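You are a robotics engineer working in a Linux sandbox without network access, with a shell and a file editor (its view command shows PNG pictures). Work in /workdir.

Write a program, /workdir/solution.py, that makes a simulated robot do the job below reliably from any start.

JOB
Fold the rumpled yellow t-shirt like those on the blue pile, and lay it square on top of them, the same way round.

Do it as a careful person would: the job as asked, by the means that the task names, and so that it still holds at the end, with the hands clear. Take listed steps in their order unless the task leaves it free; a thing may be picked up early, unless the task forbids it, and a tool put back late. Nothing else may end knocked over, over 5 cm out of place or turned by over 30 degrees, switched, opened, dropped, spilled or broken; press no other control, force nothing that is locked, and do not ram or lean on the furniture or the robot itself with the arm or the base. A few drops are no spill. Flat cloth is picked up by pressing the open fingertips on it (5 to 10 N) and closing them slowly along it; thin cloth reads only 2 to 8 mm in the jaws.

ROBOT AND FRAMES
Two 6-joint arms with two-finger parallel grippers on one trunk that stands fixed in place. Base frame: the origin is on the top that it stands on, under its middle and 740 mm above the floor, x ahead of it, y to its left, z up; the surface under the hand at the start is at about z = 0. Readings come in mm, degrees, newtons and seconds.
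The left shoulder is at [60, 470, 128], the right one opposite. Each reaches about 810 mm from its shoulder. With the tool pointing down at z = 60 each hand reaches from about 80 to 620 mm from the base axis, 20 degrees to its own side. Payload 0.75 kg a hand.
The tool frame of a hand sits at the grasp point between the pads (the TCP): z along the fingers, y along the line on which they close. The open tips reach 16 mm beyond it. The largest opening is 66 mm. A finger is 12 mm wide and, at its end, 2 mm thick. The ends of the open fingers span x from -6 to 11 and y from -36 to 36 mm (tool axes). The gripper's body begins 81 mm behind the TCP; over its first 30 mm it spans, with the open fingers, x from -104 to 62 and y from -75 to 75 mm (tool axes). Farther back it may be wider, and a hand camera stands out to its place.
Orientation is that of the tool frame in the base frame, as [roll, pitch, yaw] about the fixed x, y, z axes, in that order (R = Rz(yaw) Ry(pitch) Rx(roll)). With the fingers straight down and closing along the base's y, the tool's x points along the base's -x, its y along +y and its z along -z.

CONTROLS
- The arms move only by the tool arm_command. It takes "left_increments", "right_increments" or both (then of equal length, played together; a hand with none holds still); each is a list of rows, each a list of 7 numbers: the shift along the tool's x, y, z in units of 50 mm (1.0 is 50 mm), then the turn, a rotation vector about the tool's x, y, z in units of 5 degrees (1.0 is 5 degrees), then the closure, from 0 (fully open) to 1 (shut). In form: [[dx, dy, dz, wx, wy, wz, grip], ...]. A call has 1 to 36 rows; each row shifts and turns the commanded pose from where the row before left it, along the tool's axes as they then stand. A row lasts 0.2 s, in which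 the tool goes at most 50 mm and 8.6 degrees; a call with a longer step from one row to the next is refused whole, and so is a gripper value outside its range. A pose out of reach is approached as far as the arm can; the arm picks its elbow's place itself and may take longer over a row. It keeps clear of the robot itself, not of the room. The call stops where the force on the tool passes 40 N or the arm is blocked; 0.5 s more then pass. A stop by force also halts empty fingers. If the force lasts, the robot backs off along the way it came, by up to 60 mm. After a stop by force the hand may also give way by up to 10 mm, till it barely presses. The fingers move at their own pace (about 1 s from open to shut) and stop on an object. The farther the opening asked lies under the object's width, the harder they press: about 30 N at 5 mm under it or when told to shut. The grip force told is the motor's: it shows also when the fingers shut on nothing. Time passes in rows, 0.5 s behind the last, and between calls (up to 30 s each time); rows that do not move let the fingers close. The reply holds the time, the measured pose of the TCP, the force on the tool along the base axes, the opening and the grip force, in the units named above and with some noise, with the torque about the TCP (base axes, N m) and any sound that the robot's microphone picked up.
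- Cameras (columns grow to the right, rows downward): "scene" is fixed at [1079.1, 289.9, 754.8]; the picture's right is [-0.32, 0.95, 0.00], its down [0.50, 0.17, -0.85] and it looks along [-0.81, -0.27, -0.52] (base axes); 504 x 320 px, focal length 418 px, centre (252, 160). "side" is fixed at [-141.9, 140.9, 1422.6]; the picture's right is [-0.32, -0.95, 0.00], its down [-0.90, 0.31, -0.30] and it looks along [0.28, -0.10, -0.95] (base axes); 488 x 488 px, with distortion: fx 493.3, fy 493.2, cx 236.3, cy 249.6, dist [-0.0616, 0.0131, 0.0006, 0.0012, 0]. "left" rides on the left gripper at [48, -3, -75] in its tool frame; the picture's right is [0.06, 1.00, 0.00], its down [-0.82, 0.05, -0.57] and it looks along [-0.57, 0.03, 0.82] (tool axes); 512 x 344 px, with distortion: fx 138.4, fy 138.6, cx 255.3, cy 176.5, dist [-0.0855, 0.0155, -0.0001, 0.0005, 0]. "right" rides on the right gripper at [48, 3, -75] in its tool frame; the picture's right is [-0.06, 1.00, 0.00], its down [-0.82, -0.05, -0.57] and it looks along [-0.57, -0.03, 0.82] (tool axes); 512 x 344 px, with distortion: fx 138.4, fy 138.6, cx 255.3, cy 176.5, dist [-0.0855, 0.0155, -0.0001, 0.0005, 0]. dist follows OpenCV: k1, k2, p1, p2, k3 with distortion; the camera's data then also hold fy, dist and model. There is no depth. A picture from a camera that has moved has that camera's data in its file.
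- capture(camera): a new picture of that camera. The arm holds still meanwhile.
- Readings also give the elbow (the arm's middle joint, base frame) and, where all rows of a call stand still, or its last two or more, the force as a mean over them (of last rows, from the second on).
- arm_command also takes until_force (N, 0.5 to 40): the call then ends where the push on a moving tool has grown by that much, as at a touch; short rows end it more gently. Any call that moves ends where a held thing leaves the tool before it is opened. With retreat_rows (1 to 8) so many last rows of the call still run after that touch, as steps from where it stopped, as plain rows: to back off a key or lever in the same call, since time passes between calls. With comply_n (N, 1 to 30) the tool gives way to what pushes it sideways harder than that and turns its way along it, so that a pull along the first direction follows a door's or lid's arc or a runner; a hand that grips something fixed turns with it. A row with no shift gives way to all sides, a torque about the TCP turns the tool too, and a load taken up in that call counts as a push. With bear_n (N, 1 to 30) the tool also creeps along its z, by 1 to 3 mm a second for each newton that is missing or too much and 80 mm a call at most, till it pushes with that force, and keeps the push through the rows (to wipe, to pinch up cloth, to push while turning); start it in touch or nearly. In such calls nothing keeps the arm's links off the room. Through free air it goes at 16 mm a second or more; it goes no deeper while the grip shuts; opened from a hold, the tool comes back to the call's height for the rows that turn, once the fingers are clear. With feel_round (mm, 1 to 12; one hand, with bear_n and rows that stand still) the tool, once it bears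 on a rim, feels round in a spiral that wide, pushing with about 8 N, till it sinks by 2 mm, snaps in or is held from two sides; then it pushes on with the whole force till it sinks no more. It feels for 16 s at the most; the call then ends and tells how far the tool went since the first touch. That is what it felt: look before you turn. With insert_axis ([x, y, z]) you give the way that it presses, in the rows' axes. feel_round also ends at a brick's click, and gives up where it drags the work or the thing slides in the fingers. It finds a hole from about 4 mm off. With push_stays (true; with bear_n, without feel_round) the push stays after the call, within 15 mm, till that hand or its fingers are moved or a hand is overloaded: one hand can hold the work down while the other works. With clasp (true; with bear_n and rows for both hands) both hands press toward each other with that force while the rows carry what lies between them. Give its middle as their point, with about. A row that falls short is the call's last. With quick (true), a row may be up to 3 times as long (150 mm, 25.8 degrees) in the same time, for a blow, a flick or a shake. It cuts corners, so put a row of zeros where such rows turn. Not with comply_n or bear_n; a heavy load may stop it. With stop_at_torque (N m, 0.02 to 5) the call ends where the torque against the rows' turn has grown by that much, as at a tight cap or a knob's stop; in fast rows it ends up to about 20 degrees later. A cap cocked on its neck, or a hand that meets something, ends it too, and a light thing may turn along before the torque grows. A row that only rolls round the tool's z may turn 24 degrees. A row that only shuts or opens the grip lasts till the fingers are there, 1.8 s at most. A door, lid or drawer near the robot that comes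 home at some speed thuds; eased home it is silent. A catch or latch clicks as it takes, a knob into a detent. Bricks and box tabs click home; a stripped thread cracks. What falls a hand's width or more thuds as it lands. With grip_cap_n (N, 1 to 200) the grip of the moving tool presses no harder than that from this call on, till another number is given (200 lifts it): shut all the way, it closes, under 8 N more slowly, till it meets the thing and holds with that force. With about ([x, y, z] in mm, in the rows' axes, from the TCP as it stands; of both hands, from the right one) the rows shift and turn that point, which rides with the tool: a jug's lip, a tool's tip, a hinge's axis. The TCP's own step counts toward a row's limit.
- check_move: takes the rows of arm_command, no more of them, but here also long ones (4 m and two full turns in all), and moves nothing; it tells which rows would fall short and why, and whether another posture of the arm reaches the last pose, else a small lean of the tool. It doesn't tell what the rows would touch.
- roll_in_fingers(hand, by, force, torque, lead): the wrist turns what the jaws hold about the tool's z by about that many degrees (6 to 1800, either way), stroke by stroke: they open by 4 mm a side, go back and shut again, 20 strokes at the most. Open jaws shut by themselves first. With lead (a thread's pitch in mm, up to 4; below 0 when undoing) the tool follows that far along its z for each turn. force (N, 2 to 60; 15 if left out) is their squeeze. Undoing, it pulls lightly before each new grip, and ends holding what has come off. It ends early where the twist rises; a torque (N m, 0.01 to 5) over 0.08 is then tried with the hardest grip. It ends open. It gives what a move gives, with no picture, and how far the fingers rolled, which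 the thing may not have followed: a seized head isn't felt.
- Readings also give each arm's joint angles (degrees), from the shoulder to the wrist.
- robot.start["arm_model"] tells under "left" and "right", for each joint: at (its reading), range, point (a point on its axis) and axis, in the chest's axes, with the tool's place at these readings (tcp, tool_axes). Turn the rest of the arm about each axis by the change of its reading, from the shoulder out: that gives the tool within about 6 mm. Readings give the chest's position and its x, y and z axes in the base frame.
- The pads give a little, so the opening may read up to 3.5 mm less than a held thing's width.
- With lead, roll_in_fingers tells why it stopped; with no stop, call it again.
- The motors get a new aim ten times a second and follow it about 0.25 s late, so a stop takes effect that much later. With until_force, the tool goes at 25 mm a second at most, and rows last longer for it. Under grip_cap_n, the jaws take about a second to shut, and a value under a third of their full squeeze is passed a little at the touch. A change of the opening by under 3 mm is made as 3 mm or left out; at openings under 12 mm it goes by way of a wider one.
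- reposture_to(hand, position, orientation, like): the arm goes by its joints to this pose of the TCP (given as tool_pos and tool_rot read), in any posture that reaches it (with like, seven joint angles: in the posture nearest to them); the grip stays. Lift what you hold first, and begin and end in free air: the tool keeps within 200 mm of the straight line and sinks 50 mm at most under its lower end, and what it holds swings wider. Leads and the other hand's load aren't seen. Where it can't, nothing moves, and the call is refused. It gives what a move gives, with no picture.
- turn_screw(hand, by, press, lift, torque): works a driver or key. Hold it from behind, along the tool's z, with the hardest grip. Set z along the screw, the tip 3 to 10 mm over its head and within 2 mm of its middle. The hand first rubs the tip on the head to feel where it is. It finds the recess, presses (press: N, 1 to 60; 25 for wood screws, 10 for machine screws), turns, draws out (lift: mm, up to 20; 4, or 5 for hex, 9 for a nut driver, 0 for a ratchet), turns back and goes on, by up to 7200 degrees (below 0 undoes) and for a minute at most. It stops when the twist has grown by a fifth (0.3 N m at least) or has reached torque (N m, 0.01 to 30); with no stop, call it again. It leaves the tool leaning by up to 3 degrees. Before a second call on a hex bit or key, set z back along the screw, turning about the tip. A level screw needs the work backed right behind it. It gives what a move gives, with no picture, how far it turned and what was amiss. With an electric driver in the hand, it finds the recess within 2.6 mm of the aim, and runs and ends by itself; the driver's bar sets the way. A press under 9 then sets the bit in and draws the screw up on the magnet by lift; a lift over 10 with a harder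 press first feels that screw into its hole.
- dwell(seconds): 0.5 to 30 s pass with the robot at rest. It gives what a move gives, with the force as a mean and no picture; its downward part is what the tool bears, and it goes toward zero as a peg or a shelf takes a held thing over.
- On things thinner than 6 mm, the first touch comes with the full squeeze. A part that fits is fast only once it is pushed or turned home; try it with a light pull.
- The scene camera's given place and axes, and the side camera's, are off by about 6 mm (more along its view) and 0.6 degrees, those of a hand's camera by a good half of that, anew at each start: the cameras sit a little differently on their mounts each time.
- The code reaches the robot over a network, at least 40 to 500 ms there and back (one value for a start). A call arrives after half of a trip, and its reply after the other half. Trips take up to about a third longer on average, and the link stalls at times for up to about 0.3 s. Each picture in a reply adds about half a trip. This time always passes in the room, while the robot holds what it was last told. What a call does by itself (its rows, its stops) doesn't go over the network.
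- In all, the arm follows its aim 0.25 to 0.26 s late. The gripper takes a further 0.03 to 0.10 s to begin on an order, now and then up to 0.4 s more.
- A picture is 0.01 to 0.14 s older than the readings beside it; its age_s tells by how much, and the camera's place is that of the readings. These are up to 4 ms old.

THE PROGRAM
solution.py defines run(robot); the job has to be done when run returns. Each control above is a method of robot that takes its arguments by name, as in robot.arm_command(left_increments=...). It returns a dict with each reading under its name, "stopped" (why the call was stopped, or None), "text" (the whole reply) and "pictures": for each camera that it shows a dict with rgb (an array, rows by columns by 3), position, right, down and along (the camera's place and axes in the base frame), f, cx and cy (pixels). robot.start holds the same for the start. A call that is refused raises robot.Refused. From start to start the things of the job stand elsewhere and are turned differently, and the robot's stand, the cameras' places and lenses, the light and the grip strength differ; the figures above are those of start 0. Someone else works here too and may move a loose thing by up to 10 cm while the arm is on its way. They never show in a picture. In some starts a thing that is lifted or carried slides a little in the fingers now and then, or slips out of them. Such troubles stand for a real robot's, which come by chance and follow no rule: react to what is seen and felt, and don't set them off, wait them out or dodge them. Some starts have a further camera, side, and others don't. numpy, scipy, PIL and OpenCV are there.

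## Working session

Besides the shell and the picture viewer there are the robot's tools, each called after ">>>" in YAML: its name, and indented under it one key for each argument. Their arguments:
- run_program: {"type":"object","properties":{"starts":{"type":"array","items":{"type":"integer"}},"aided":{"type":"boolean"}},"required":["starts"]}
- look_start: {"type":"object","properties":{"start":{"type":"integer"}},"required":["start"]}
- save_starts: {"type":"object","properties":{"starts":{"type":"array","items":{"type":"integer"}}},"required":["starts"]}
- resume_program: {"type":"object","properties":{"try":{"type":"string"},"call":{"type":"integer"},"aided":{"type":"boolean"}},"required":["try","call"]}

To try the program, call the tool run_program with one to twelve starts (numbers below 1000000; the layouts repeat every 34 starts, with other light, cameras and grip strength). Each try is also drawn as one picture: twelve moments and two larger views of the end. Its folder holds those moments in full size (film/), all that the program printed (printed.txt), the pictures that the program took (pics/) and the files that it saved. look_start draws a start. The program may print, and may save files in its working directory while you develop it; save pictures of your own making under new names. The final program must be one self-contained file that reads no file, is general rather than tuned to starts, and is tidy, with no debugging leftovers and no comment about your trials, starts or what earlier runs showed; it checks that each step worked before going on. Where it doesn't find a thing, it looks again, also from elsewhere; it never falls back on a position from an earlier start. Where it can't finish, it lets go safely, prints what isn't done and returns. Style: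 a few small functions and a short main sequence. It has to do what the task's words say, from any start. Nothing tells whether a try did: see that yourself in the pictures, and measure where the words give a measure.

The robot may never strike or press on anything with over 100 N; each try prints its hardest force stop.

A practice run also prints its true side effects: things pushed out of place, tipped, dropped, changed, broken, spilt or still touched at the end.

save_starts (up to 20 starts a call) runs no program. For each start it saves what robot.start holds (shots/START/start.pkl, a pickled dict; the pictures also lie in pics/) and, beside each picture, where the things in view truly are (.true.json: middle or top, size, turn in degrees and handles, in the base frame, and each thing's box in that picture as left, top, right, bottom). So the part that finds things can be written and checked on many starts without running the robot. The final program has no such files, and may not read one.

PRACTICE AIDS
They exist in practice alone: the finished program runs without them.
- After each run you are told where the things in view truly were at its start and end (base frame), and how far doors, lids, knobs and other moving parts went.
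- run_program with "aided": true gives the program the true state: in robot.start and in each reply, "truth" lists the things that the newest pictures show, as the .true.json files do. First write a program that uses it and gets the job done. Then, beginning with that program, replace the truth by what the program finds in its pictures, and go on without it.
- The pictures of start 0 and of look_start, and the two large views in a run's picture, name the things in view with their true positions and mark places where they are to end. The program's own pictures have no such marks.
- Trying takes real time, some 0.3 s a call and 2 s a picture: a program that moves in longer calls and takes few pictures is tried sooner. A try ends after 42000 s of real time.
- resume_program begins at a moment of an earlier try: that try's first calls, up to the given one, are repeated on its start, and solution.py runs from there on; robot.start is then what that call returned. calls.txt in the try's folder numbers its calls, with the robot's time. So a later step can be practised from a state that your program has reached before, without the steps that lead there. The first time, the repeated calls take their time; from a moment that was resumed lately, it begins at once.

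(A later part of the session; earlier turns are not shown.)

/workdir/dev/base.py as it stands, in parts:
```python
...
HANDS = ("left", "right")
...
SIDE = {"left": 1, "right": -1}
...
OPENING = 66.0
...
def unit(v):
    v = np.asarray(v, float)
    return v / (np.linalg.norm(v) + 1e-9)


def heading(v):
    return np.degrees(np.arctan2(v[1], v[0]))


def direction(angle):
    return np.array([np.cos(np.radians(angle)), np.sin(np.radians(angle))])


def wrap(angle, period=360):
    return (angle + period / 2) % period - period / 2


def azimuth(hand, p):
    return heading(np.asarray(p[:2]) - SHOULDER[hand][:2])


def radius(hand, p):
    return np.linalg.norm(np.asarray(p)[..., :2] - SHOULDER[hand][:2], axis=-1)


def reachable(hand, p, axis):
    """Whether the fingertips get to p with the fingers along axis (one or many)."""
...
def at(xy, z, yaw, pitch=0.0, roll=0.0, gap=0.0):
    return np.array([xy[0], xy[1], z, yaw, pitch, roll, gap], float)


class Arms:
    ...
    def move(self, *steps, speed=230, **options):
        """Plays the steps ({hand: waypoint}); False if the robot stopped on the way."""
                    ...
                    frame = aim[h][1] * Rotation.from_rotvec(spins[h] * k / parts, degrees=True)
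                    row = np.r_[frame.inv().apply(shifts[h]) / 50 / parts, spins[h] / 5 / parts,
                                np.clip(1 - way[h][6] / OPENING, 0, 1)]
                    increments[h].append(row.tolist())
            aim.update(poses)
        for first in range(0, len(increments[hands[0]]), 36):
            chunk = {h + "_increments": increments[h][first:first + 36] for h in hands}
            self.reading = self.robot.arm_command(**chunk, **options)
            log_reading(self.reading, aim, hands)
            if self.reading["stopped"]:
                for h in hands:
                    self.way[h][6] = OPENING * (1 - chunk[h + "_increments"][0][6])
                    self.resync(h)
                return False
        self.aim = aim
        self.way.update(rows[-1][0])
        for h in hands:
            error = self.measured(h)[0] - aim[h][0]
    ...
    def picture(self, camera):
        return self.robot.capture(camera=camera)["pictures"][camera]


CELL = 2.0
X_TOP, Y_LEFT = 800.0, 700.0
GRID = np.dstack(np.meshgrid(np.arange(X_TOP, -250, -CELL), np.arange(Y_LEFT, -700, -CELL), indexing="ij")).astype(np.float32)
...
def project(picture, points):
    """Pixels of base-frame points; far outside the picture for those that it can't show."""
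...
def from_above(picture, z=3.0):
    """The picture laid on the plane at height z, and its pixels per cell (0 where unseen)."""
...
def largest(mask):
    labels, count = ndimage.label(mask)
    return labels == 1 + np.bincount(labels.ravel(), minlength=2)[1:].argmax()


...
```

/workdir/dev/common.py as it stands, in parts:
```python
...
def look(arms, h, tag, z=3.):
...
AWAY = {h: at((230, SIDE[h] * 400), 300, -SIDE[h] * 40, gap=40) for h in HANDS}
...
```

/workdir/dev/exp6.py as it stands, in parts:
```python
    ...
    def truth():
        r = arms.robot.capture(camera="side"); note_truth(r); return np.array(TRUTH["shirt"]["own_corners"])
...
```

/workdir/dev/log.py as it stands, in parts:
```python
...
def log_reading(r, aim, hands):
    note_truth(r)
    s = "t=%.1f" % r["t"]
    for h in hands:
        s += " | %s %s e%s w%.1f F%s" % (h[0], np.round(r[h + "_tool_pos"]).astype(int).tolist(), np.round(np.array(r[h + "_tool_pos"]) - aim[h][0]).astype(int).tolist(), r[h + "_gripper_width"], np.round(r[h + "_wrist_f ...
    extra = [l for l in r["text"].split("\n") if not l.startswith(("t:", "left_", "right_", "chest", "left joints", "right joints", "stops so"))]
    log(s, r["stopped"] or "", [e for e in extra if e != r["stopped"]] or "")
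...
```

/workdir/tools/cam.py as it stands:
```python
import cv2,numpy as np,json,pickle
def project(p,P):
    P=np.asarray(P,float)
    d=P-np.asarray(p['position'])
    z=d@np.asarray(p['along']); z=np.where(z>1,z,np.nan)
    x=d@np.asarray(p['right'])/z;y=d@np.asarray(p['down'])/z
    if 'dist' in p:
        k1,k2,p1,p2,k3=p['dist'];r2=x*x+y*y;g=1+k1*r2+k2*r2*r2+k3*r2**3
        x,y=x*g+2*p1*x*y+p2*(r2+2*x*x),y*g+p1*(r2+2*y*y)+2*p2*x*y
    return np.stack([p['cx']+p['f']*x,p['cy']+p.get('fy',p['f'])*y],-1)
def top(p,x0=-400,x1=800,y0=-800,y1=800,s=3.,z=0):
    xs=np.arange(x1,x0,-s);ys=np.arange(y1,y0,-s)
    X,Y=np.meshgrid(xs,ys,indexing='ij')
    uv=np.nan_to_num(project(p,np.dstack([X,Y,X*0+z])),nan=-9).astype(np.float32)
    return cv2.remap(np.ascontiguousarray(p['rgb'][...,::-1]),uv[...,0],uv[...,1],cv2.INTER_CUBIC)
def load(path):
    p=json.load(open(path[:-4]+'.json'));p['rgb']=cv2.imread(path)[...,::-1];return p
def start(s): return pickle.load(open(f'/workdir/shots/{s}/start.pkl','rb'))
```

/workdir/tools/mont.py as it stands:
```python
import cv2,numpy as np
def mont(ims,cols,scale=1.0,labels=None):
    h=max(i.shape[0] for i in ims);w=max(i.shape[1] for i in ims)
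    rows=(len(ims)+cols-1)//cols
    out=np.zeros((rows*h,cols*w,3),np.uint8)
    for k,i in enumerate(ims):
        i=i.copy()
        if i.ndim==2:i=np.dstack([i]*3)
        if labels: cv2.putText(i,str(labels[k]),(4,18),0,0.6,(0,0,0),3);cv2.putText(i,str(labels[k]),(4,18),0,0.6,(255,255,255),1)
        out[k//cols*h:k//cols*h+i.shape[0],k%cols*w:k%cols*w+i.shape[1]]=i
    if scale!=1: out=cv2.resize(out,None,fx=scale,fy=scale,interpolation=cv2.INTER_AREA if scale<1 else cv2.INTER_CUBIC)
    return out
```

View /workdir/view/a.png

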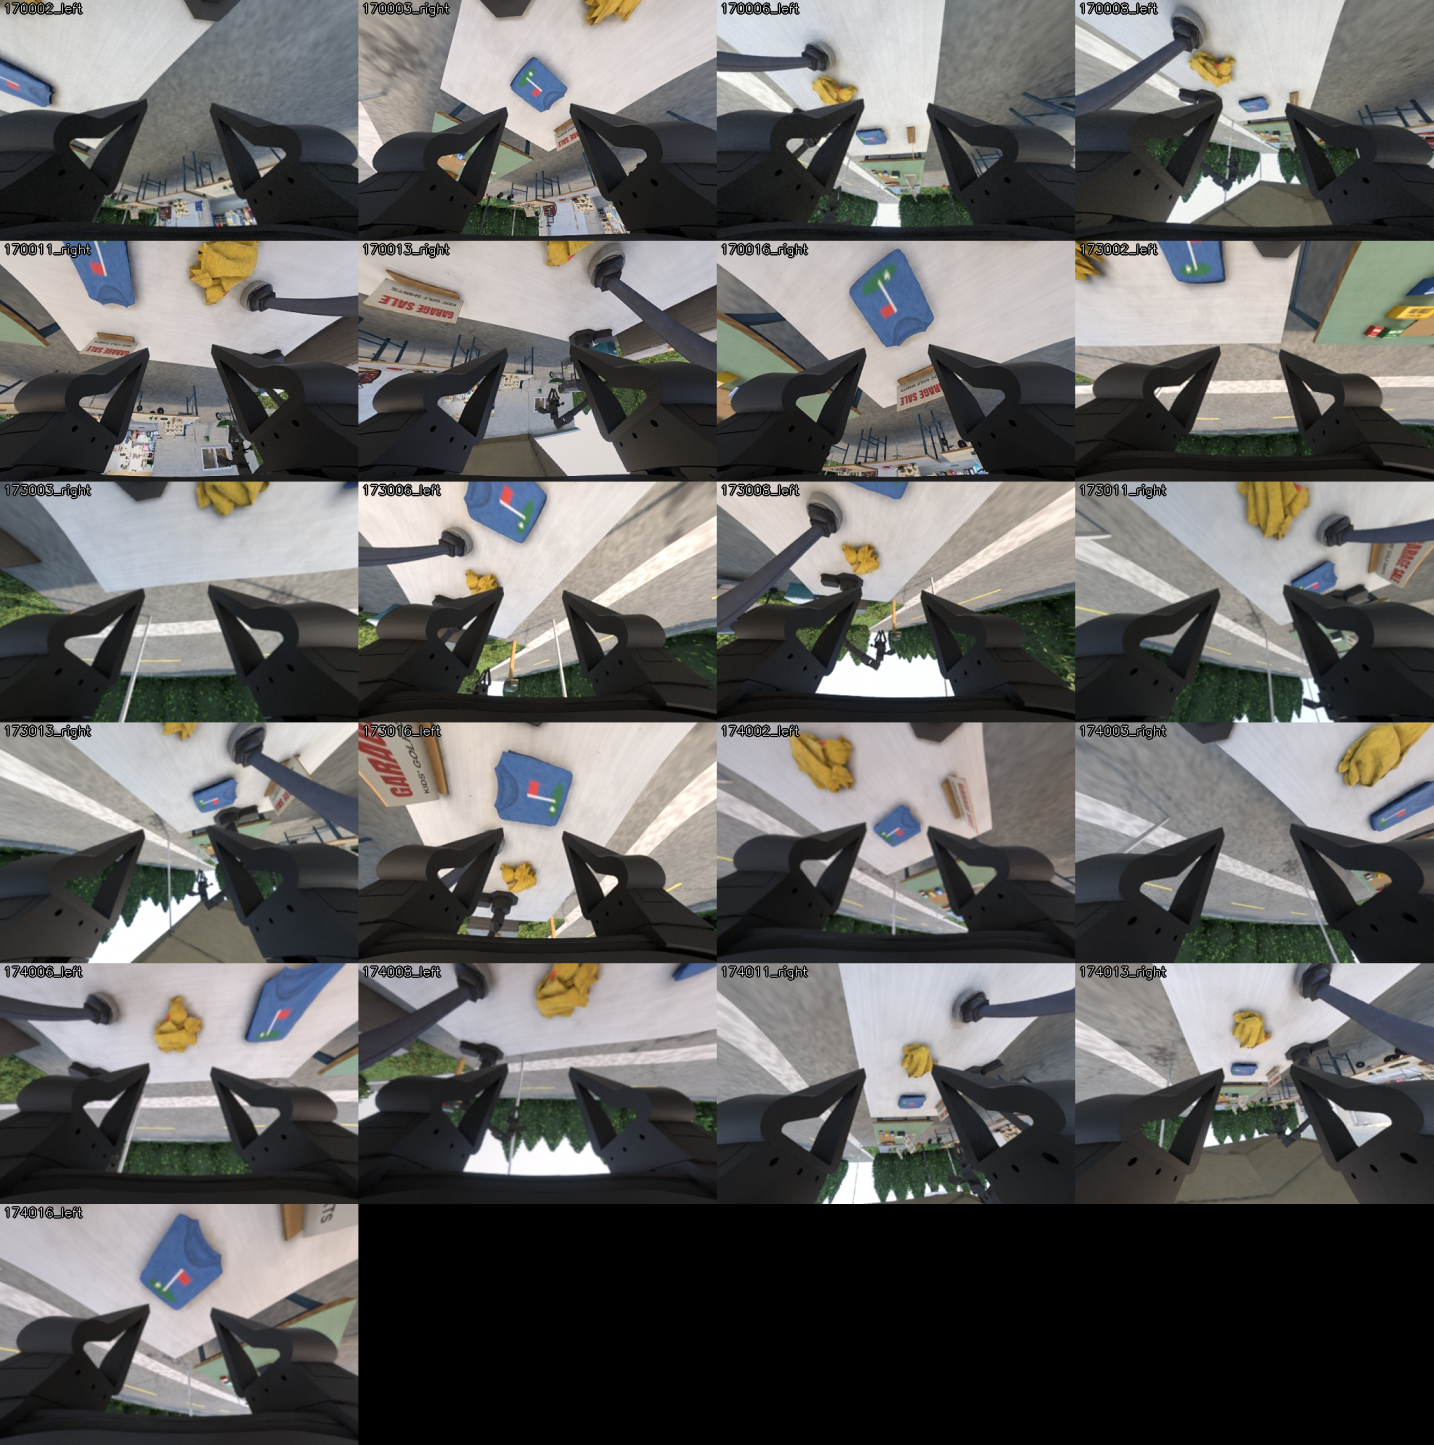

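View /workdir/view/b.png

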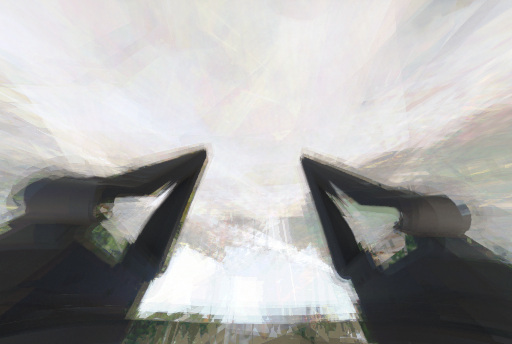

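```bash
cd /workdir && cat > tools/sv.py <<'EOF'
import sys,glob,cv2,numpy as np,json
sys.path.insert(0,'/workdir/tools')
from mont import mont
from cam import load
exec(open('/workdir/dev/base.py').read())
def fa(picture,z):
    u, v = project(picture, np.dstack([GRID, np.full(GRID.shape[:2], z, np.float32)]))
    rgb = picture["rgb"]
    top = cv2.remap(np.ascontiguousarray(rgb), u, v, cv2.INTER_CUBIC)
    (ur, uc), (vr, vc) = np.gradient(u), np.gradient(v)
    free=(u>2)&(u<509)&(v>2)&((v<132)|((np.abs(u-255)<30+0.3*(v-150))&(v<230)))
    return top, np.abs(ur * vc - uc * vr) * ndimage.binary_erosion(free, iterations=2)
S=[];L=[]
for d in sorted(glob.glob('/workdir/runs/029_start*')):
    fs=[f for f in sorted(glob.glob(d+'/pics/*.png')) if ('left' in f or 'right' in f) and not f.split('/')[-1].startswith('000')]
    P=[load(f) for f in fs[:6]]
    T=[fa(p,0.) for p in P]
    W=np.array([t[1] for t in T]);k=W.argmax(0)
    img=np.take_along_axis(np.array([t[0] for t in T]),k[None,...,None],0)[0]*(W.max(0)>0)[...,None]
    S.append(np.ascontiguousarray(img[...,::-1].astype(np.uint8)));L.append(d[-3:])
cv2.imwrite('/workdir/view/a.png',mont(S,3,0.62,L))
EOF
python tools/sv.py
```

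```text
(no output)
```

View /workdir/view/a.png

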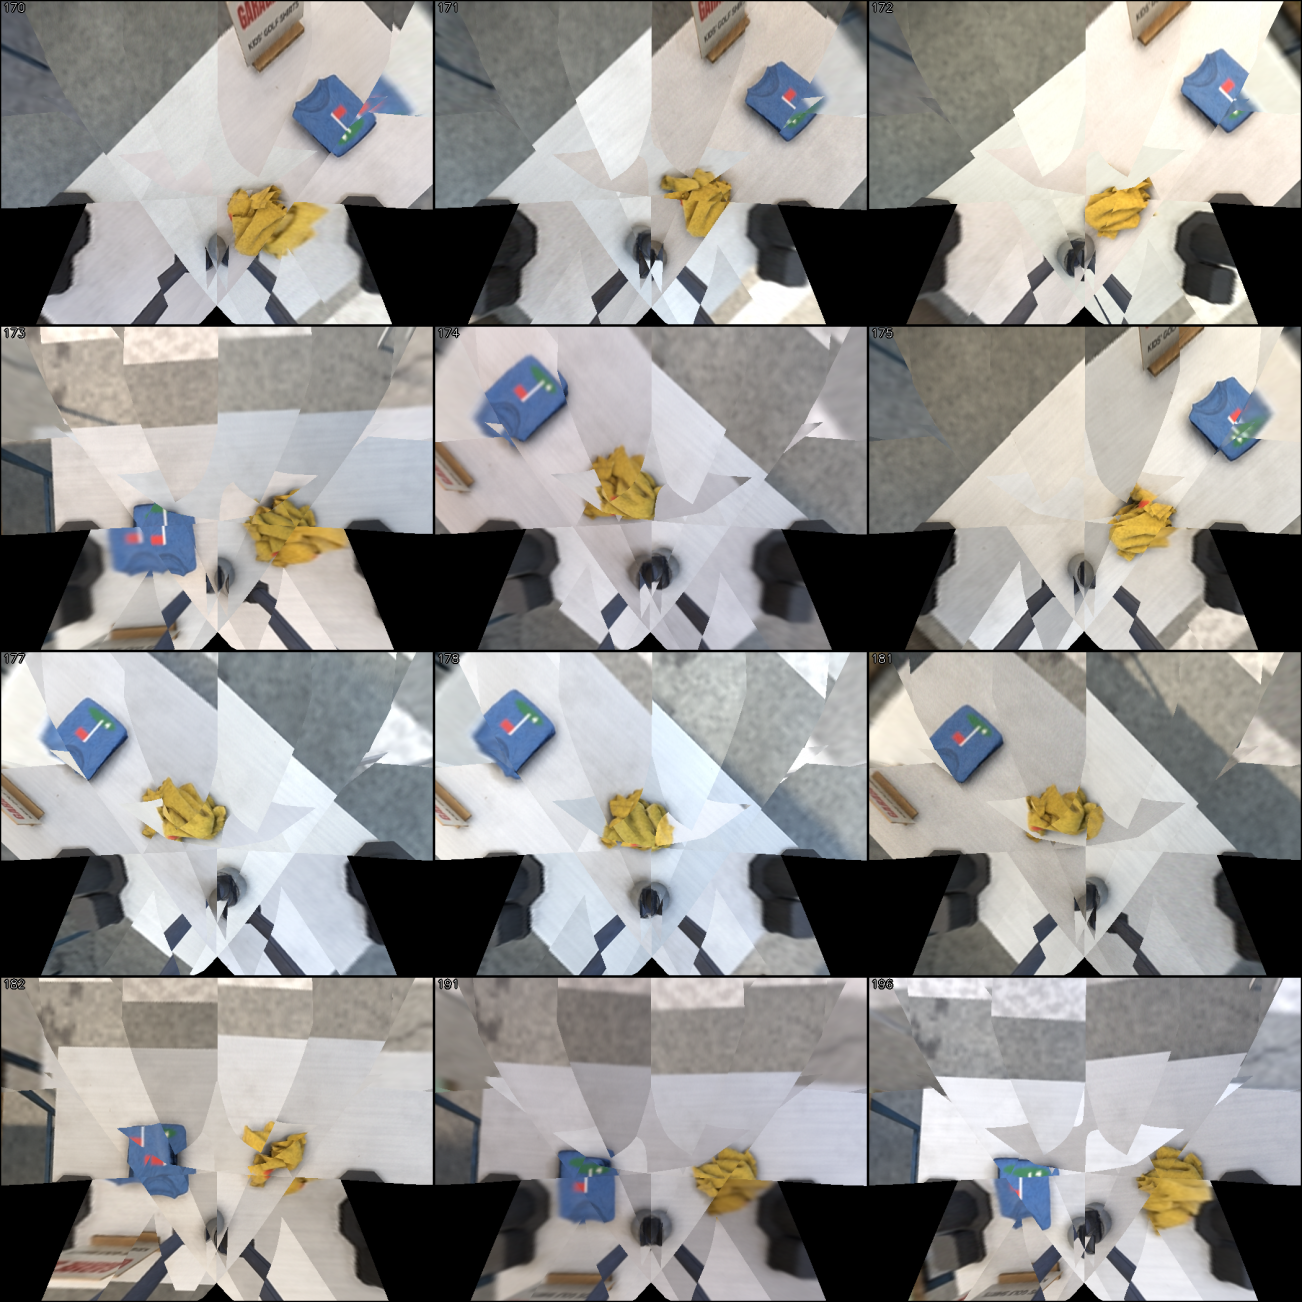

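```bash
cd /workdir && cat > tools/cal.py <<'EOF'
import sys,glob,cv2,numpy as np,json
sys.path.insert(0,'/workdir/tools')
from cam import load
from scipy.optimize import least_squares
exec(open('/workdir/dev/base.py').read())
def marks(p,pile):
    u,v=project(p,np.dstack([GRID,np.full(GRID.shape[:2],41,np.float32)]))
    top=cv2.remap(np.ascontiguousarray(p['rgb']),u,v,cv2.INTER_CUBIC).astype(float)+1
    r,g,b=np.moveaxis(top,2,0)
    near=np.linalg.norm(GRID-pile,axis=2)<260
    blue=(b>1.45*r)&(b>60)&near
    if blue.sum()<3000: return None
    body=ndimage.binary_fill_holes(largest(ndimage.binary_closing(blue,iterations=3)))
    red=body&(r>1.25*b)&(r>1.3*g); green=body&(g>1.1*b)&(g>1.1*r)
    if red.sum()<120 or green.sum()<150: return None
    return GRID[largest(red)].mean(0),GRID[green].mean(0),red.sum(),green.sum()
loc=[]
for n in range(36):
    for cam in('side','scene'):
        f=f'/workdir/shots/{n}/pics/000_{cam}.png'
        try: p=load(f);T=json.load(open(f[:-4]+'.true.json'))['things']
        except: continue
        t=[x for x in T if 'blue' in x['name'] and x['centre'][2]>20]
        if not t: continue
        c=np.array(t[0]['centre'][:2]);m=marks(p,c)
        if m is None: continue
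        A=np.array([direction(t[0]['yaw']),direction(t[0]['yaw']+90)])
        loc.append(np.r_[A@(m[0]-c),A@(m[1]-c),m[2],m[3]])
loc=np.array(loc);L=np.median(loc,0);print(len(loc),L.round(1),loc.std(0).round(1))
for d in sorted(glob.glob('/workdir/runs/029_start*')):
    t=json.load(open(d+'/truth.json'))['pile'];c=np.array(t['centre'][:2]);A=np.array([direction(t['yaw']),direction(t['yaw']+90)])
    true=[np.r_[c+L[:2]@A,41],np.r_[c+L[2:4]@A,41]]
    for h in HANDS:
        out=[]
        for f in sorted(glob.glob(d+f'/pics/*_{h}.png')):
            p=load(f);m=marks(p,c)
            if m is None or m[3]<0.7*L[5]: continue
            Rm=np.array([p['right'],p['down'],p['along']]);o=np.array(p['position'])
            a=unit(np.r_[(m[0]+m[1])/2,41]-o);b=unit((true[0]+true[1])/2-o)
            w=np.degrees(Rm@np.cross(a,b));e=(m[0]+m[1])/2-(true[0]+true[1])[:2]/2
            yawerr=wrap(heading(m[0]-m[1])-heading(true[0]-true[1]))
            out.append('%s z%d ray%s rot%s e%s y%.0f'%(f.split('/')[-1][:3],o[2],(Rm@b*10).round().astype(int).tolist(),w.round(1).tolist(),e.round().astype(int).tolist(),yawerr))
        if len(out)>1: print(d[-3:],h,'\n    '+'\n    '.join(out))
EOF
python tools/cal.py
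```

```text
25 [ 18.1  -4.2   1.7 -78.1 234.  474. ] [ 6.6  9.9  5.7 10.  20.6 50.7]
170 right 
    000 z406 ray[-2, -3, 10] rot[0.2, 0.2, 0.1] e[1, -1] y-2
    003 z460 ray[-1, -4, 9] rot[0.4, 0.2, 0.1] e[4, -2] y-3
    016 z348 ray[-1, -6, 8] rot[0.6, -0.1, -0.0] e[3, 1] y-3
171 right 
    003 z460 ray[-2, -2, 10] rot[-2.5, -2.8, -1.1] e[-22, 28] y2
    015 z349 ray[-1, -6, 8] rot[-0.6, -2.3, -1.7] e[-4, 15] y-0
172 right 
    003 z460 ray[-2, -2, 10] rot[0.9, -0.4, 0.1] e[9, 2] y-1
    015 z351 ray[-1, -6, 8] rot[1.5, -0.2, 0.1] e[9, 1] y-2
173 left 
    006 z454 ray[-1, -8, 6] rot[2.4, 1.5, 2.2] e[-6, -25] y0
    016 z349 ray[1, -5, 9] rot[1.8, 2.5, 1.2] e[-12, -14] y1
174 left 
    000 z391 ray[-1, 1, 10] rot[-0.9, 2.0, -0.2] e[-8, -16] y-3
    006 z454 ray[7, -5, 6] rot[2.1, 1.2, -1.5] e[21, -21] y-3
    016 z344 ray[-1, -4, 9] rot[-0.4, 0.1, 0.0] e[-2, 0] y-5
175 right 
    000 z419 ray[-1, -1, 10] rot[0.5, 2.1, 0.3] e[3, -17] y-5
    003 z459 ray[-2, -2, 10] rot[0.4, 1.5, 0.4] e[3, -14] y-5
    016 z353 ray[-1, -6, 8] rot[-0.4, 0.6, 0.3] e[-2, -4] y-6
177 left 
    000 z424 ray[1, 1, 10] rot[-1.0, -0.7, 0.2] e[-12, 5] y4
    002 z459 ray[0, -1, 10] rot[-0.3, -0.4, -0.0] e[-4, 3] y3
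    006 z454 ray[7, -5, 6] rot[-0.8, 0.6, 1.5] e[-23, -3] y4
    016 z344 ray[0, -4, 9] rot[0.3, 0.0, 0.0] e[1, 0] y1
178 left 
    006 z454 ray[7, -5, 6] rot[-1.3, -1.4, 0.3] e[-2, 20] y-0
    016 z344 ray[-1, -4, 9] rot[-1.6, -0.9, -0.5] e[-9, 6] y-2
181 left 
    000 z357 ray[1, 1, 10] rot[-2.0, 2.5, -0.1] e[-17, -19] y2
    002 z459 ray[0, -1, 10] rot[-1.4, 2.8, 0.3] e[-14, -26] y0
    005 z454 ray[7, -5, 6] rot[0.1, 3.1, 2.4] e[-39, -30] y-0
    015 z343 ray[0, -4, 9] rot[0.4, 2.9, 1.3] e[1, -18] y-1
182 left 
    002 z460 ray[-4, -6, 7] rot[-1.5, 1.9, 1.0] e[-11, -18] y-5
    005 z456 ray[1, -7, 7] rot[-0.1, 1.9, 1.7] e[-16, -10] y-4
    015 z348 ray[1, -5, 9] rot[-0.4, 2.9, 1.6] e[-16, -9] y-3
```

```bash
cd /workdir
cat > tools/sc.py <<'EOF'
import sys,glob,cv2,numpy as np,json
sys.path.insert(0,'/workdir/tools')
from mont import mont
from cam import load
exec(open('/workdir/dev/base.py').read())
S=[];L=[]
area=(GRID[...,0]>0)&(GRID[...,0]<520)&(np.abs(GRID[...,1])<240)
fs=sorted(glob.glob('/workdir/shots/*/pics/000_scene.png'),key=lambda f:int(f.split('/')[3]))
out=[]
for f in fs:
    p=load(f);top,w=from_above(p,3.)
    out.append('%s:%.2f/%.1f'%(f.split('/')[3],(w[area]>0).mean(),2/np.sqrt(np.median(w[area&(w>0)])) if (w[area]>0).any() else 0))
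    if len(S)<24: S.append(np.ascontiguousarray(p['rgb'][...,::-1]));L.append(f.split('/')[3]+str(np.round(p['position'],-1).astype(int).tolist()))
print(' '.join(out))
cv2.imwrite('/workdir/view/a.png',mont(S,5,0.55,L))
EOF
python tools/sc.py
```

```text
0:0.99/3.3 1:0.98/3.1 2:0.92/3.3 3:0.99/2.9 4:0.98/2.3 5:1.00/4.2 6:1.00/2.9 7:0.99/2.9 8:0.88/2.5 9:1.00/3.9 10:0.92/2.5 11:1.00/3.8 12:0.94/2.6 13:1.00/4.3 14:1.00/3.8 15:0.96/2.9 16:0.95/2.7 17:0.75/2.7 18:0.98/3.4 19:0.94/2.7 20:0.89/2.7 21:0.98/2.8 22:0.83/2.7 23:0.99/3.3 24:0.94/2.9 25:0.96/2.6 26:0.99/2.7 27:0.96/2.8 28:1.00/2.9 29:0.93/2.6 30:0.97/2.4 31:0.85/3.0 32:0.95/2.5 33:0.90/2.9 34:1.00/3.0 35:0.94/3.2 70:0.91/2.4 105:1.00/3.0 140:0.66/2.3 1001:0.94/2.9 1002:0.71/2.5 1003:1.00/3.8 2004:0.91/3.2 5005:0.99/3.1 31337:1.00/3.7 77777:0.96/3.3 123456:0.91/3.0 500001:0.95/2.5 900002:0.93/2.5 999999:0.89/3.2
```

View /workdir/view/a.png

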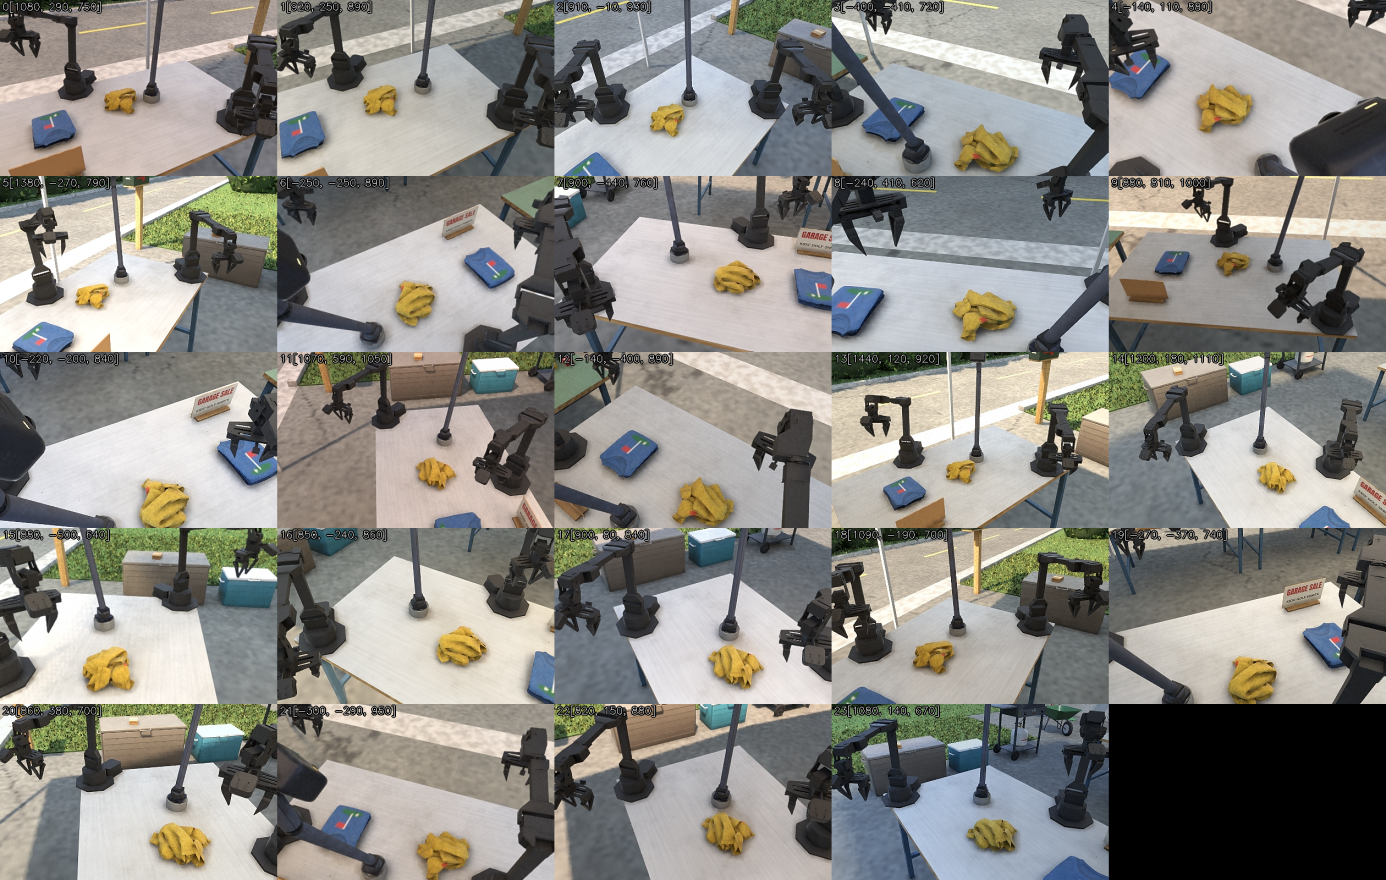

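```bash
cd /workdir
python - <<'EOF'
s=open('/workdir/dev/base.py').read()
a=s[:s.index('CELL = 2.0')].rstrip()+'\n'
a=a.replace('            log_reading(self.reading, aim, hands)\n','            log_reading(self.reading, aim, hands)  # dev\n')
open('/workdir/dev/p1_arms.py','w').write(a)
EOF
cat > dev/p2_sight.py <<'EOF'


CELL = 2.5
X_TOP, Y_LEFT = 800.0, 700.0
GRID = np.dstack(np.meshgrid(np.arange(X_TOP, -200, -CELL), np.arange(Y_LEFT, -700, -CELL), indexing="ij")).astype(np.float32)


class Frame:
    """A place and heading on the table: frame(u, v) lies u along the heading and v to its left."""

    def __init__(self, origin, angle=0.0):
        self.origin, self.angle = np.asarray(origin, float), angle
        self.axes = np.array([direction(angle), direction(angle + 90)])

    def __call__(self, *uv):
        return self.origin + np.squeeze(np.asarray(uv, float)) @ self.axes

    def local(self, points):
        return (points - self.origin) @ self.axes.T


def to_cell(xy):
    xy = np.asarray(xy, float)
    return np.stack([(Y_LEFT - xy[..., 1]) / CELL, (X_TOP - xy[..., 0]) / CELL], -1)


def distance(point):
    return np.linalg.norm(GRID - np.float32(point), axis=2)


def disc(reach):
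    size = 2 * int(reach / CELL) + 1
    return cv2.getStructuringElement(cv2.MORPH_ELLIPSE, (size, size))


def grown(mask, by):
    return (cv2.dilate if by > 0 else cv2.erode)(mask.astype(np.uint8), disc(abs(by))) > 0


def opened(mask, by):
    return grown(grown(mask, -by), by)


def blob(mask):
    """The largest piece of a mask, without specks, cracks and holes."""
    labels = ndimage.label(opened(opened(opened(mask, 3), -8), 5))[0]
    return ndimage.binary_fill_holes(labels == 1 + np.bincount(labels.ravel(), minlength=2)[1:].argmax())


def depth(mask):
    """Millimetres inside the mask, negative outside."""
    inner, outer = (cv2.distanceTransform(m.astype(np.uint8), cv2.DIST_L2, 5) for m in (mask, ~mask))
    return (inner - outer) * CELL


def outline(mask):
    cells = max(cv2.findContours(mask.astype(np.uint8), cv2.RETR_EXTERNAL, cv2.CHAIN_APPROX_NONE)[0], key=len)[:, 0]
    return GRID[cells[:, 1], cells[:, 0]].astype(float)


def painted(polygon):
    return cv2.fillPoly(np.zeros(GRID.shape[:2], np.uint8), [np.round(to_cell(polygon) * 4).astype(np.int32)], 1, shift=2) > 0


def project(picture, z):
    """Pixels at which a picture shows the grid at height z; far outside for cells that it can't show."""
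    points = np.dstack([GRID, np.full(GRID.shape[:2], z, np.float32)])
    rays = (points - np.float32(picture["position"])) @ np.float32([picture["right"], picture["down"], picture["along"]]).T
    ahead = np.maximum(rays[..., 2], 1e-3)
    x, y = np.clip(rays[..., 0] / ahead, -9, 9), np.clip(rays[..., 1] / ahead, -9, 9)
    k1, k2, p1, p2, k3 = np.float32(picture.get("dist", np.zeros(5)))
    r2 = x * x + y * y
    gain = np.where(r2 < 6, 1 + r2 * (k1 + r2 * (k2 + r2 * k3)), 9)
    u = picture["cx"] + picture["f"] * (x * gain + 2 * p1 * x * y + p2 * (r2 + 2 * x * x))
    v = picture["cy"] + picture.get("fy", picture["f"]) * (y * gain + 2 * p2 * x * y + p1 * (r2 + 2 * y * y))
    return u.astype(np.float32), v.astype(np.float32)


class View:
    """A picture laid on the plane at height z and sorted by colour."""

    def __init__(self, picture, camera, z):
        u, v = project(picture, z)
        rgb = np.ascontiguousarray(picture["rgb"])
        free = (u > 1) & (u < rgb.shape[1] - 2) & (v > 1) & (v < rgb.shape[0] - 2)
        if camera in HANDS:
            aside = np.abs(u - picture["cx"])
            free &= (v < 138 + 0.14 * aside) | ((aside < 0.3 * v - 15) & (v < 230))
        (u_down, u_right), (v_down, v_right) = np.gradient(u), np.gradient(v)
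        self.sharpness = np.abs(u_down * v_right - u_right * v_down) * grown(free, -3)
        top = cv2.remap(rgb, u, v, cv2.INTER_CUBIC).astype(np.float32) + 3
        top /= self.table_colour(top)
        self.top = top  # dev
        r, g, b = np.moveaxis(top, 2, 0)
        self.light = top.min(2)
        tint = 1 - self.light / top.max(2)
        self.yellow = ((np.minimum(r, g) - b) / top.max(2) > 0.27) & (g > 0.66 * r) & (g < 1.03 * r) & (r > 0.15)
        self.blue = (b > 1.6 * r) & (b > 1.15 * g) & (b > 0.35)
        self.red = (r > 1.7 * g) & (r > 1.5 * b) & (r > 0.45)
        self.green = (g > 1.2 * r) & (g > 1.05 * b) & (g > 0.25)
        other = ((self.light < 0.5) | (tint > 0.35)) & ~self.yellow & ~self.blue
        self.known = (self.sharpness > 0.04) & ~grown(opened(other, 8), 5)

    def table_colour(self, top):
        near = (self.sharpness > 0.04) & (distance((200, 0)) < 560)
        pale = near & (top.min(2) > 0.72 * top.max(2))
        if pale.sum() < 200:
            return np.float32(200)
        bright = top[pale][:, 1]
        weight = np.cumsum(np.minimum(self.sharpness[pale], 3)[bright.argsort()])
        level = np.sort(bright)[np.searchsorted(weight, 0.8 * weight[-1])]
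        return np.median(top[pale][np.abs(bright / level - 1) < 0.1], axis=0)

    def votes(self, mask):
        """+1 where the mask is, -1 where it isn't, 0 where the picture doesn't tell."""
        return (2 * mask.astype(np.float32) - 1) * self.known


def match(polygon, votes, angles, near, slack):
    """The frame, within slack of near, in which a polygon agrees best with the votes."""
    half = int(np.linalg.norm(polygon, axis=1).max() / CELL) + 2
    room = int(slack / CELL)
    column, row = np.round(to_cell(near)).astype(int)
    window = cv2.warpAffine(votes, np.float32([[1, 0, half + room - column], [0, 1, half + room - row]]), (2 * (half + room) + 1,) * 2)
    offsets = np.dstack(np.mgrid[room:-room - 1:-1, room:-room - 1:-1]) * CELL
    best = -np.inf
    for angle in angles:
        corners = (half - Frame((0, 0), angle)(polygon)[:, ::-1] / CELL) * 4
        shape = cv2.fillPoly(np.zeros((2 * half + 1,) * 2, np.float32), [np.round(corners).astype(np.int32)], 1, shift=2)
        score = cv2.matchTemplate(window, shape, cv2.TM_CCORR) - 0.04 * (offsets ** 2).sum(2)
        if score.max() > best:
            best = score.max()
            frame = Frame(np.array([X_TOP - row * CELL, Y_LEFT - column * CELL]) + offsets[score == best][0], angle)
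    return frame


def shift_onto(mask, votes, slack):
    """How far a mask has to be moved to agree with the votes."""
    middle = np.round(GRID[mask].mean(0) / CELL) * CELL
    return match(outline(mask) - middle, votes, [0], middle, slack).origin - middle


def moved(image, shift):
    column, row = -np.round(np.asarray(shift)[::-1] / CELL)
    return cv2.warpAffine(image.astype(np.float32), np.float32([[1, 0, column], [0, 1, row]]), image.shape[::-1])
EOF
cat > tools/cls.py <<'EOF'
import sys,glob,cv2,numpy as np,json,time
sys.path.insert(0,'/workdir/tools')
from mont import mont
from cam import load
exec(open('/workdir/dev/p1_arms.py').read()+open('/workdir/dev/p2_sight.py').read())
def show(V):
    img=np.clip(V.top*190,0,255).astype(np.uint8);img[V.sharpness<=0]=0
    c=img.copy();c[V.yellow]=(255,255,0);c[V.blue]=(0,0,255);c[V.red]=(255,0,0);c[V.green]=(0,255,0);c[~V.known]=c[~V.known]//2*np.uint8([1,0,1])
    return img,c
if __name__=='__main__':
    S=[];L=[]
    for f in sorted(sum([glob.glob(a) for a in sys.argv[3:]],[])):
        t=time.time();cam=f.split('_')[-1][:-4];V=View(load(f),cam,3.)
        S.append(np.ascontiguousarray(show(V)[1][30:370,40:520,::-1]));L.append(f.split('/')[-3][-6:]+' '+f.split('/')[-1][:-4])
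    print(time.time()-t,len(S))
    cv2.imwrite('/workdir/view/a.png',mont(S,int(sys.argv[1]),float(sys.argv[2]),L))
EOF
python tools/cls.py 6 0.5 'shots/?/pics/000_scene.png' 'shots/[12]?/pics/000_scene.png'
```

```text
0.07392740249633789 30
```

View /workdir/view/a.png

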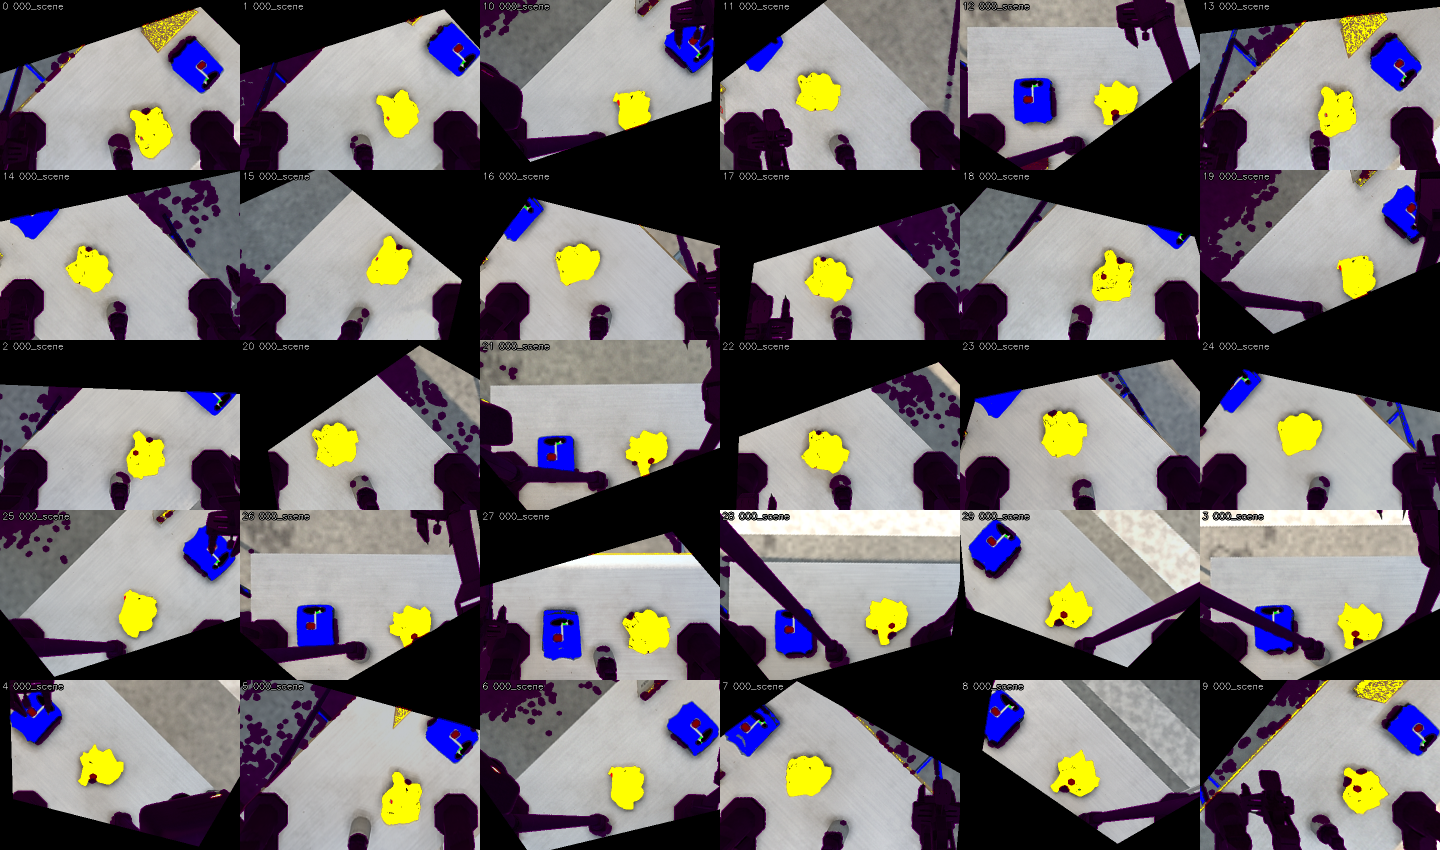

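```bash
cd /workdir && cat > /tmp/t.py <<'EOF'
import sys
sys.path.insert(0,'/workdir/tools')
from cls import *
for f in ['shots/0/pics/000_scene.png','shots/13/pics/000_scene.png','shots/9/pics/000_scene.png','shots/18/pics/000_scene.png','shots/4/pics/000_side.png','runs/029_start170/pics/011_right.png','runs/029_start174/pics/006_left.png','runs/029_start173/pics/011_right.png','runs/029_start178/pics/006_left.png']:
    try: V=View(load(f),f.split('_')[-1][:-4],3.)
    except Exception as e: print(e); continue
    r,g,b=np.moveaxis(V.top,2,0);sat=((np.minimum(r,g)-b)/V.top.max(2))
    heap=grown(blob(V.yellow&(GRID[...,0]<420)&(V.sharpness>0)),-8)
    sign=(sat>0.18)&(GRID[...,0]>520)&(GRID[...,1]<0)&(V.sharpness>0)&(g<r)
    for n,m in(('heap',heap),('sign',sign)):
        if m.sum()>50: print(f[-28:],n,m.sum(),'g/r',np.percentile((g/r)[m],[3,15,50,97]).round(2),'sat',np.percentile(sat[m],[3,15,50,97]).round(2),'r',np.percentile(r[m],[3,50]).round(2))
EOF
python /tmp/t.py
```

```text
shots/0/pics/000_scene.png heap 4758 g/r [0.68 0.76 0.8  0.85] sat [0.32 0.41 0.47 0.54] r [0.43 0.86]
shots/0/pics/000_scene.png sign 3654 g/r [0.73 0.74 0.75 0.77] sat [0.24 0.26 0.27 0.28] r [0.62 0.74]
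shots/13/pics/000_scene.png heap 4619 g/r [0.68 0.76 0.8  0.86] sat [0.32 0.4  0.47 0.56] r [0.46 0.9 ]
shots/13/pics/000_scene.png sign 3748 g/r [0.72 0.73 0.74 0.77] sat [0.24 0.26 0.27 0.3 ] r [0.57 0.73]
shots/9/pics/000_scene.png heap 4484 g/r [0.66 0.76 0.79 0.87] sat [0.33 0.4  0.45 0.57] r [0.39 0.85]
shots/9/pics/000_scene.png sign 6604 g/r [0.71 0.73 0.74 0.8 ] sat [0.21 0.26 0.27 0.31] r [0.51 0.73]
shots/18/pics/000_scene.png heap 4974 g/r [0.65 0.75 0.79 0.86] sat [0.33 0.41 0.47 0.56] r [0.39 0.85]
shots/4/pics/000_side.png heap 4032 g/r [0.76 0.79 0.83 0.87] sat [0.4  0.44 0.48 0.52] r [0.48 0.89]
_start170/pics/011_right.png heap 3517 g/r [0.76 0.81 0.83 0.86] sat [0.42 0.45 0.48 0.52] r [0.59 0.92]
_start170/pics/011_right.png sign 1114 g/r [0.75 0.76 0.79 0.85] sat [0.19 0.22 0.25 0.28] r [0.43 0.62]
9_start174/pics/006_left.png heap 3677 g/r [0.76 0.78 0.81 0.85] sat [0.42 0.44 0.46 0.49] r [0.62 0.89]
_start173/pics/011_right.png heap 3029 g/r [0.79 0.81 0.83 0.86] sat [0.41 0.45 0.48 0.5 ] r [0.59 0.86]
9_start178/pics/006_left.png heap 3619 g/r [0.77 0.8  0.82 0.86] sat [0.4  0.43 0.46 0.49] r [0.6  0.89]
```

```bash
cd /workdir && python - <<'EOF'
p='/workdir/dev/p2_sight.py';s=open(p).read()
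s=s.replace('''        self.yellow = ((np.minimum(r, g) - b) / top.max(2) > 0.27) & (g > 0.66 * r) & (g < 1.03 * r) & (r > 0.15)
''','''        warmth = (np.minimum(r, g) - b) / top.max(2) * (g > 0.62 * r) * (g < 1.03 * r) * (r > 0.15)
        self.yellow = (warmth > 0.23) & grown(opened(warmth > 0.34, 3), 8)
''')
open(p,'w').write(s)
EOF
cat > dev/p3_room.py <<'EOF'


HALF_SHIRT = np.array([(0, 157), (259, 160), (245, 205), (330, 255), (388, 132), (423, 51), (406, 0)], float)
SHIRT = np.vstack([HALF_SHIRT, HALF_SHIRT[-2::-1] * [1, -1]])
CORNERS = np.array([(1, 1), (1, -1), (-1, -1), (-1, 1)], float)
PILE, PILE_TOP = CORNERS * [106, 88], 41.0
PARK = {h: at((260, 480 * SIDE[h]), 250, 0, gap=OPENING) for h in HANDS}


class Trouble(Exception):
    """A step did not work."""


def view_pose(hand, target, height):
    """A pose from which the hand's camera has the target in the middle of its free view."""
    yaw = azimuth(hand, target)
    for pitch in range(0, 60, 3):
        xy = np.asarray(target) - direction(yaw) * (height * np.tan(np.radians(pitch)) - 45)
        axis = np.append(direction(yaw) * np.sin(np.radians(pitch)), -np.cos(np.radians(pitch)))
        if reachable(hand, np.append(xy, height), axis) and radius(hand, xy) < 730 - height:
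            break
    return at(xy, height, yaw, pitch, gap=OPENING)


def look(arms, camera, z):
    return View(arms.picture(camera), camera, z)


def look_at(arms, target, height, z):
    """Looks at a place with the nearer hand, the other one parked."""
    hand = min(HANDS, key=lambda h: radius(h, target))
    arms.move({**PARK, hand: view_pose(hand, target, height)})
    return look(arms, hand, z)


def table_in(views):
    """The cells that most views show as table top, or as cloth lying on it."""
    votes = 0
    for view in views:
        covered = grown(opened(view.yellow | view.blue, 8), 30)
        votes += view.sharpness * np.where(covered, 0.3, view.votes(cv2.blur(view.light, (5, 5)) > 0.82))
    return blob(opened(blob(votes > 0), 70))


def pile_in(view, near, before=None):
    """The pile's middle, heading toward its collar: on the print, the red flag is nearer to that than the green."""
    top = blob((view.blue | view.red | view.green | view.yellow) & view.known & (distance(near) < 220))
    if top.sum() * CELL ** 2 < 15000:
        return None
    votes = np.where(top, 1, view.votes(top))
    pile = match(PILE, votes, range(0, 180, 6), GRID[top].mean(0), 60)
    pile = match(PILE, votes, pile.angle + np.arange(-4, 5), pile.origin, 15)
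    red, green = (GRID[colour & grown(top, -5)] for colour in (view.red, view.green))
    if min(len(red), len(green)) > 30:
        collar = heading(red.mean(0) - green.mean(0))
    elif before:
        collar = before.angle
    else:
        return None
    return Frame(pile.origin, wrap(collar + wrap(pile.angle - collar, 180)))
EOF
cat > /tmp/t.py <<'EOF'
import sys
sys.path.insert(0,'/workdir/tools')
from cls import *
exec(open('/workdir/dev/p3_room.py').read())
S=[];L=[]
for d in sorted(glob.glob('/workdir/runs/029_start*')):
    fs=[f for f in sorted(glob.glob(d+'/pics/*.png')) if ('left' in f or 'right' in f) and not f.split('/')[-1].startswith('000')]
    cam=lambda f:f.split('_')[-1][:-4]
    use=[fs[0],fs[1],fs[2],fs[4],d+'/pics/000_scene.png']
    V=[View(load(f),cam(f),0.) for f in use]
    T=table_in(V)
    W=np.array([v.sharpness*v.known for v in V]);k=W.argmax(0)
    img=np.take_along_axis(np.array([show(v)[0] for v in V]),k[None,...,None],0)[0].copy()
    cv2.polylines(img,[to_cell(outline(T)).astype(np.int32)],True,(255,0,0),2)
    t=json.load(open(d+'/truth.json'))['pile'];c=np.array(t['centre'][:2])
    t0=time.time();v=View(load(fs[6]),cam(fs[6]),41.);P=pile_in(v,c+20)
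    F=Frame(c,t['yaw']+90)
    print(d[-3:],F.local(P.origin).round(),round(wrap(P.angle-F.angle),1),round(time.time()-t0,2))
    cv2.polylines(img,[to_cell(P(PILE)).astype(np.int32)],True,(0,255,0),1)
    S.append(np.ascontiguousarray(img[...,::-1]));L.append(d[-3:])
cv2.imwrite('/workdir/view/a.png',mont(S,3,0.7,L))
EOF
python /tmp/t.py
```

```text
Traceback (most recent call last):
  File "/tmp/t.py", line 18, in <module>
    print(d[-3:],F.local(P.origin).round(),round(wrap(P.angle-F.angle),1),round(time.time()-t0,2))
                         ^^^^^^^^
AttributeError: 'NoneType' object has no attribute 'origin'
```

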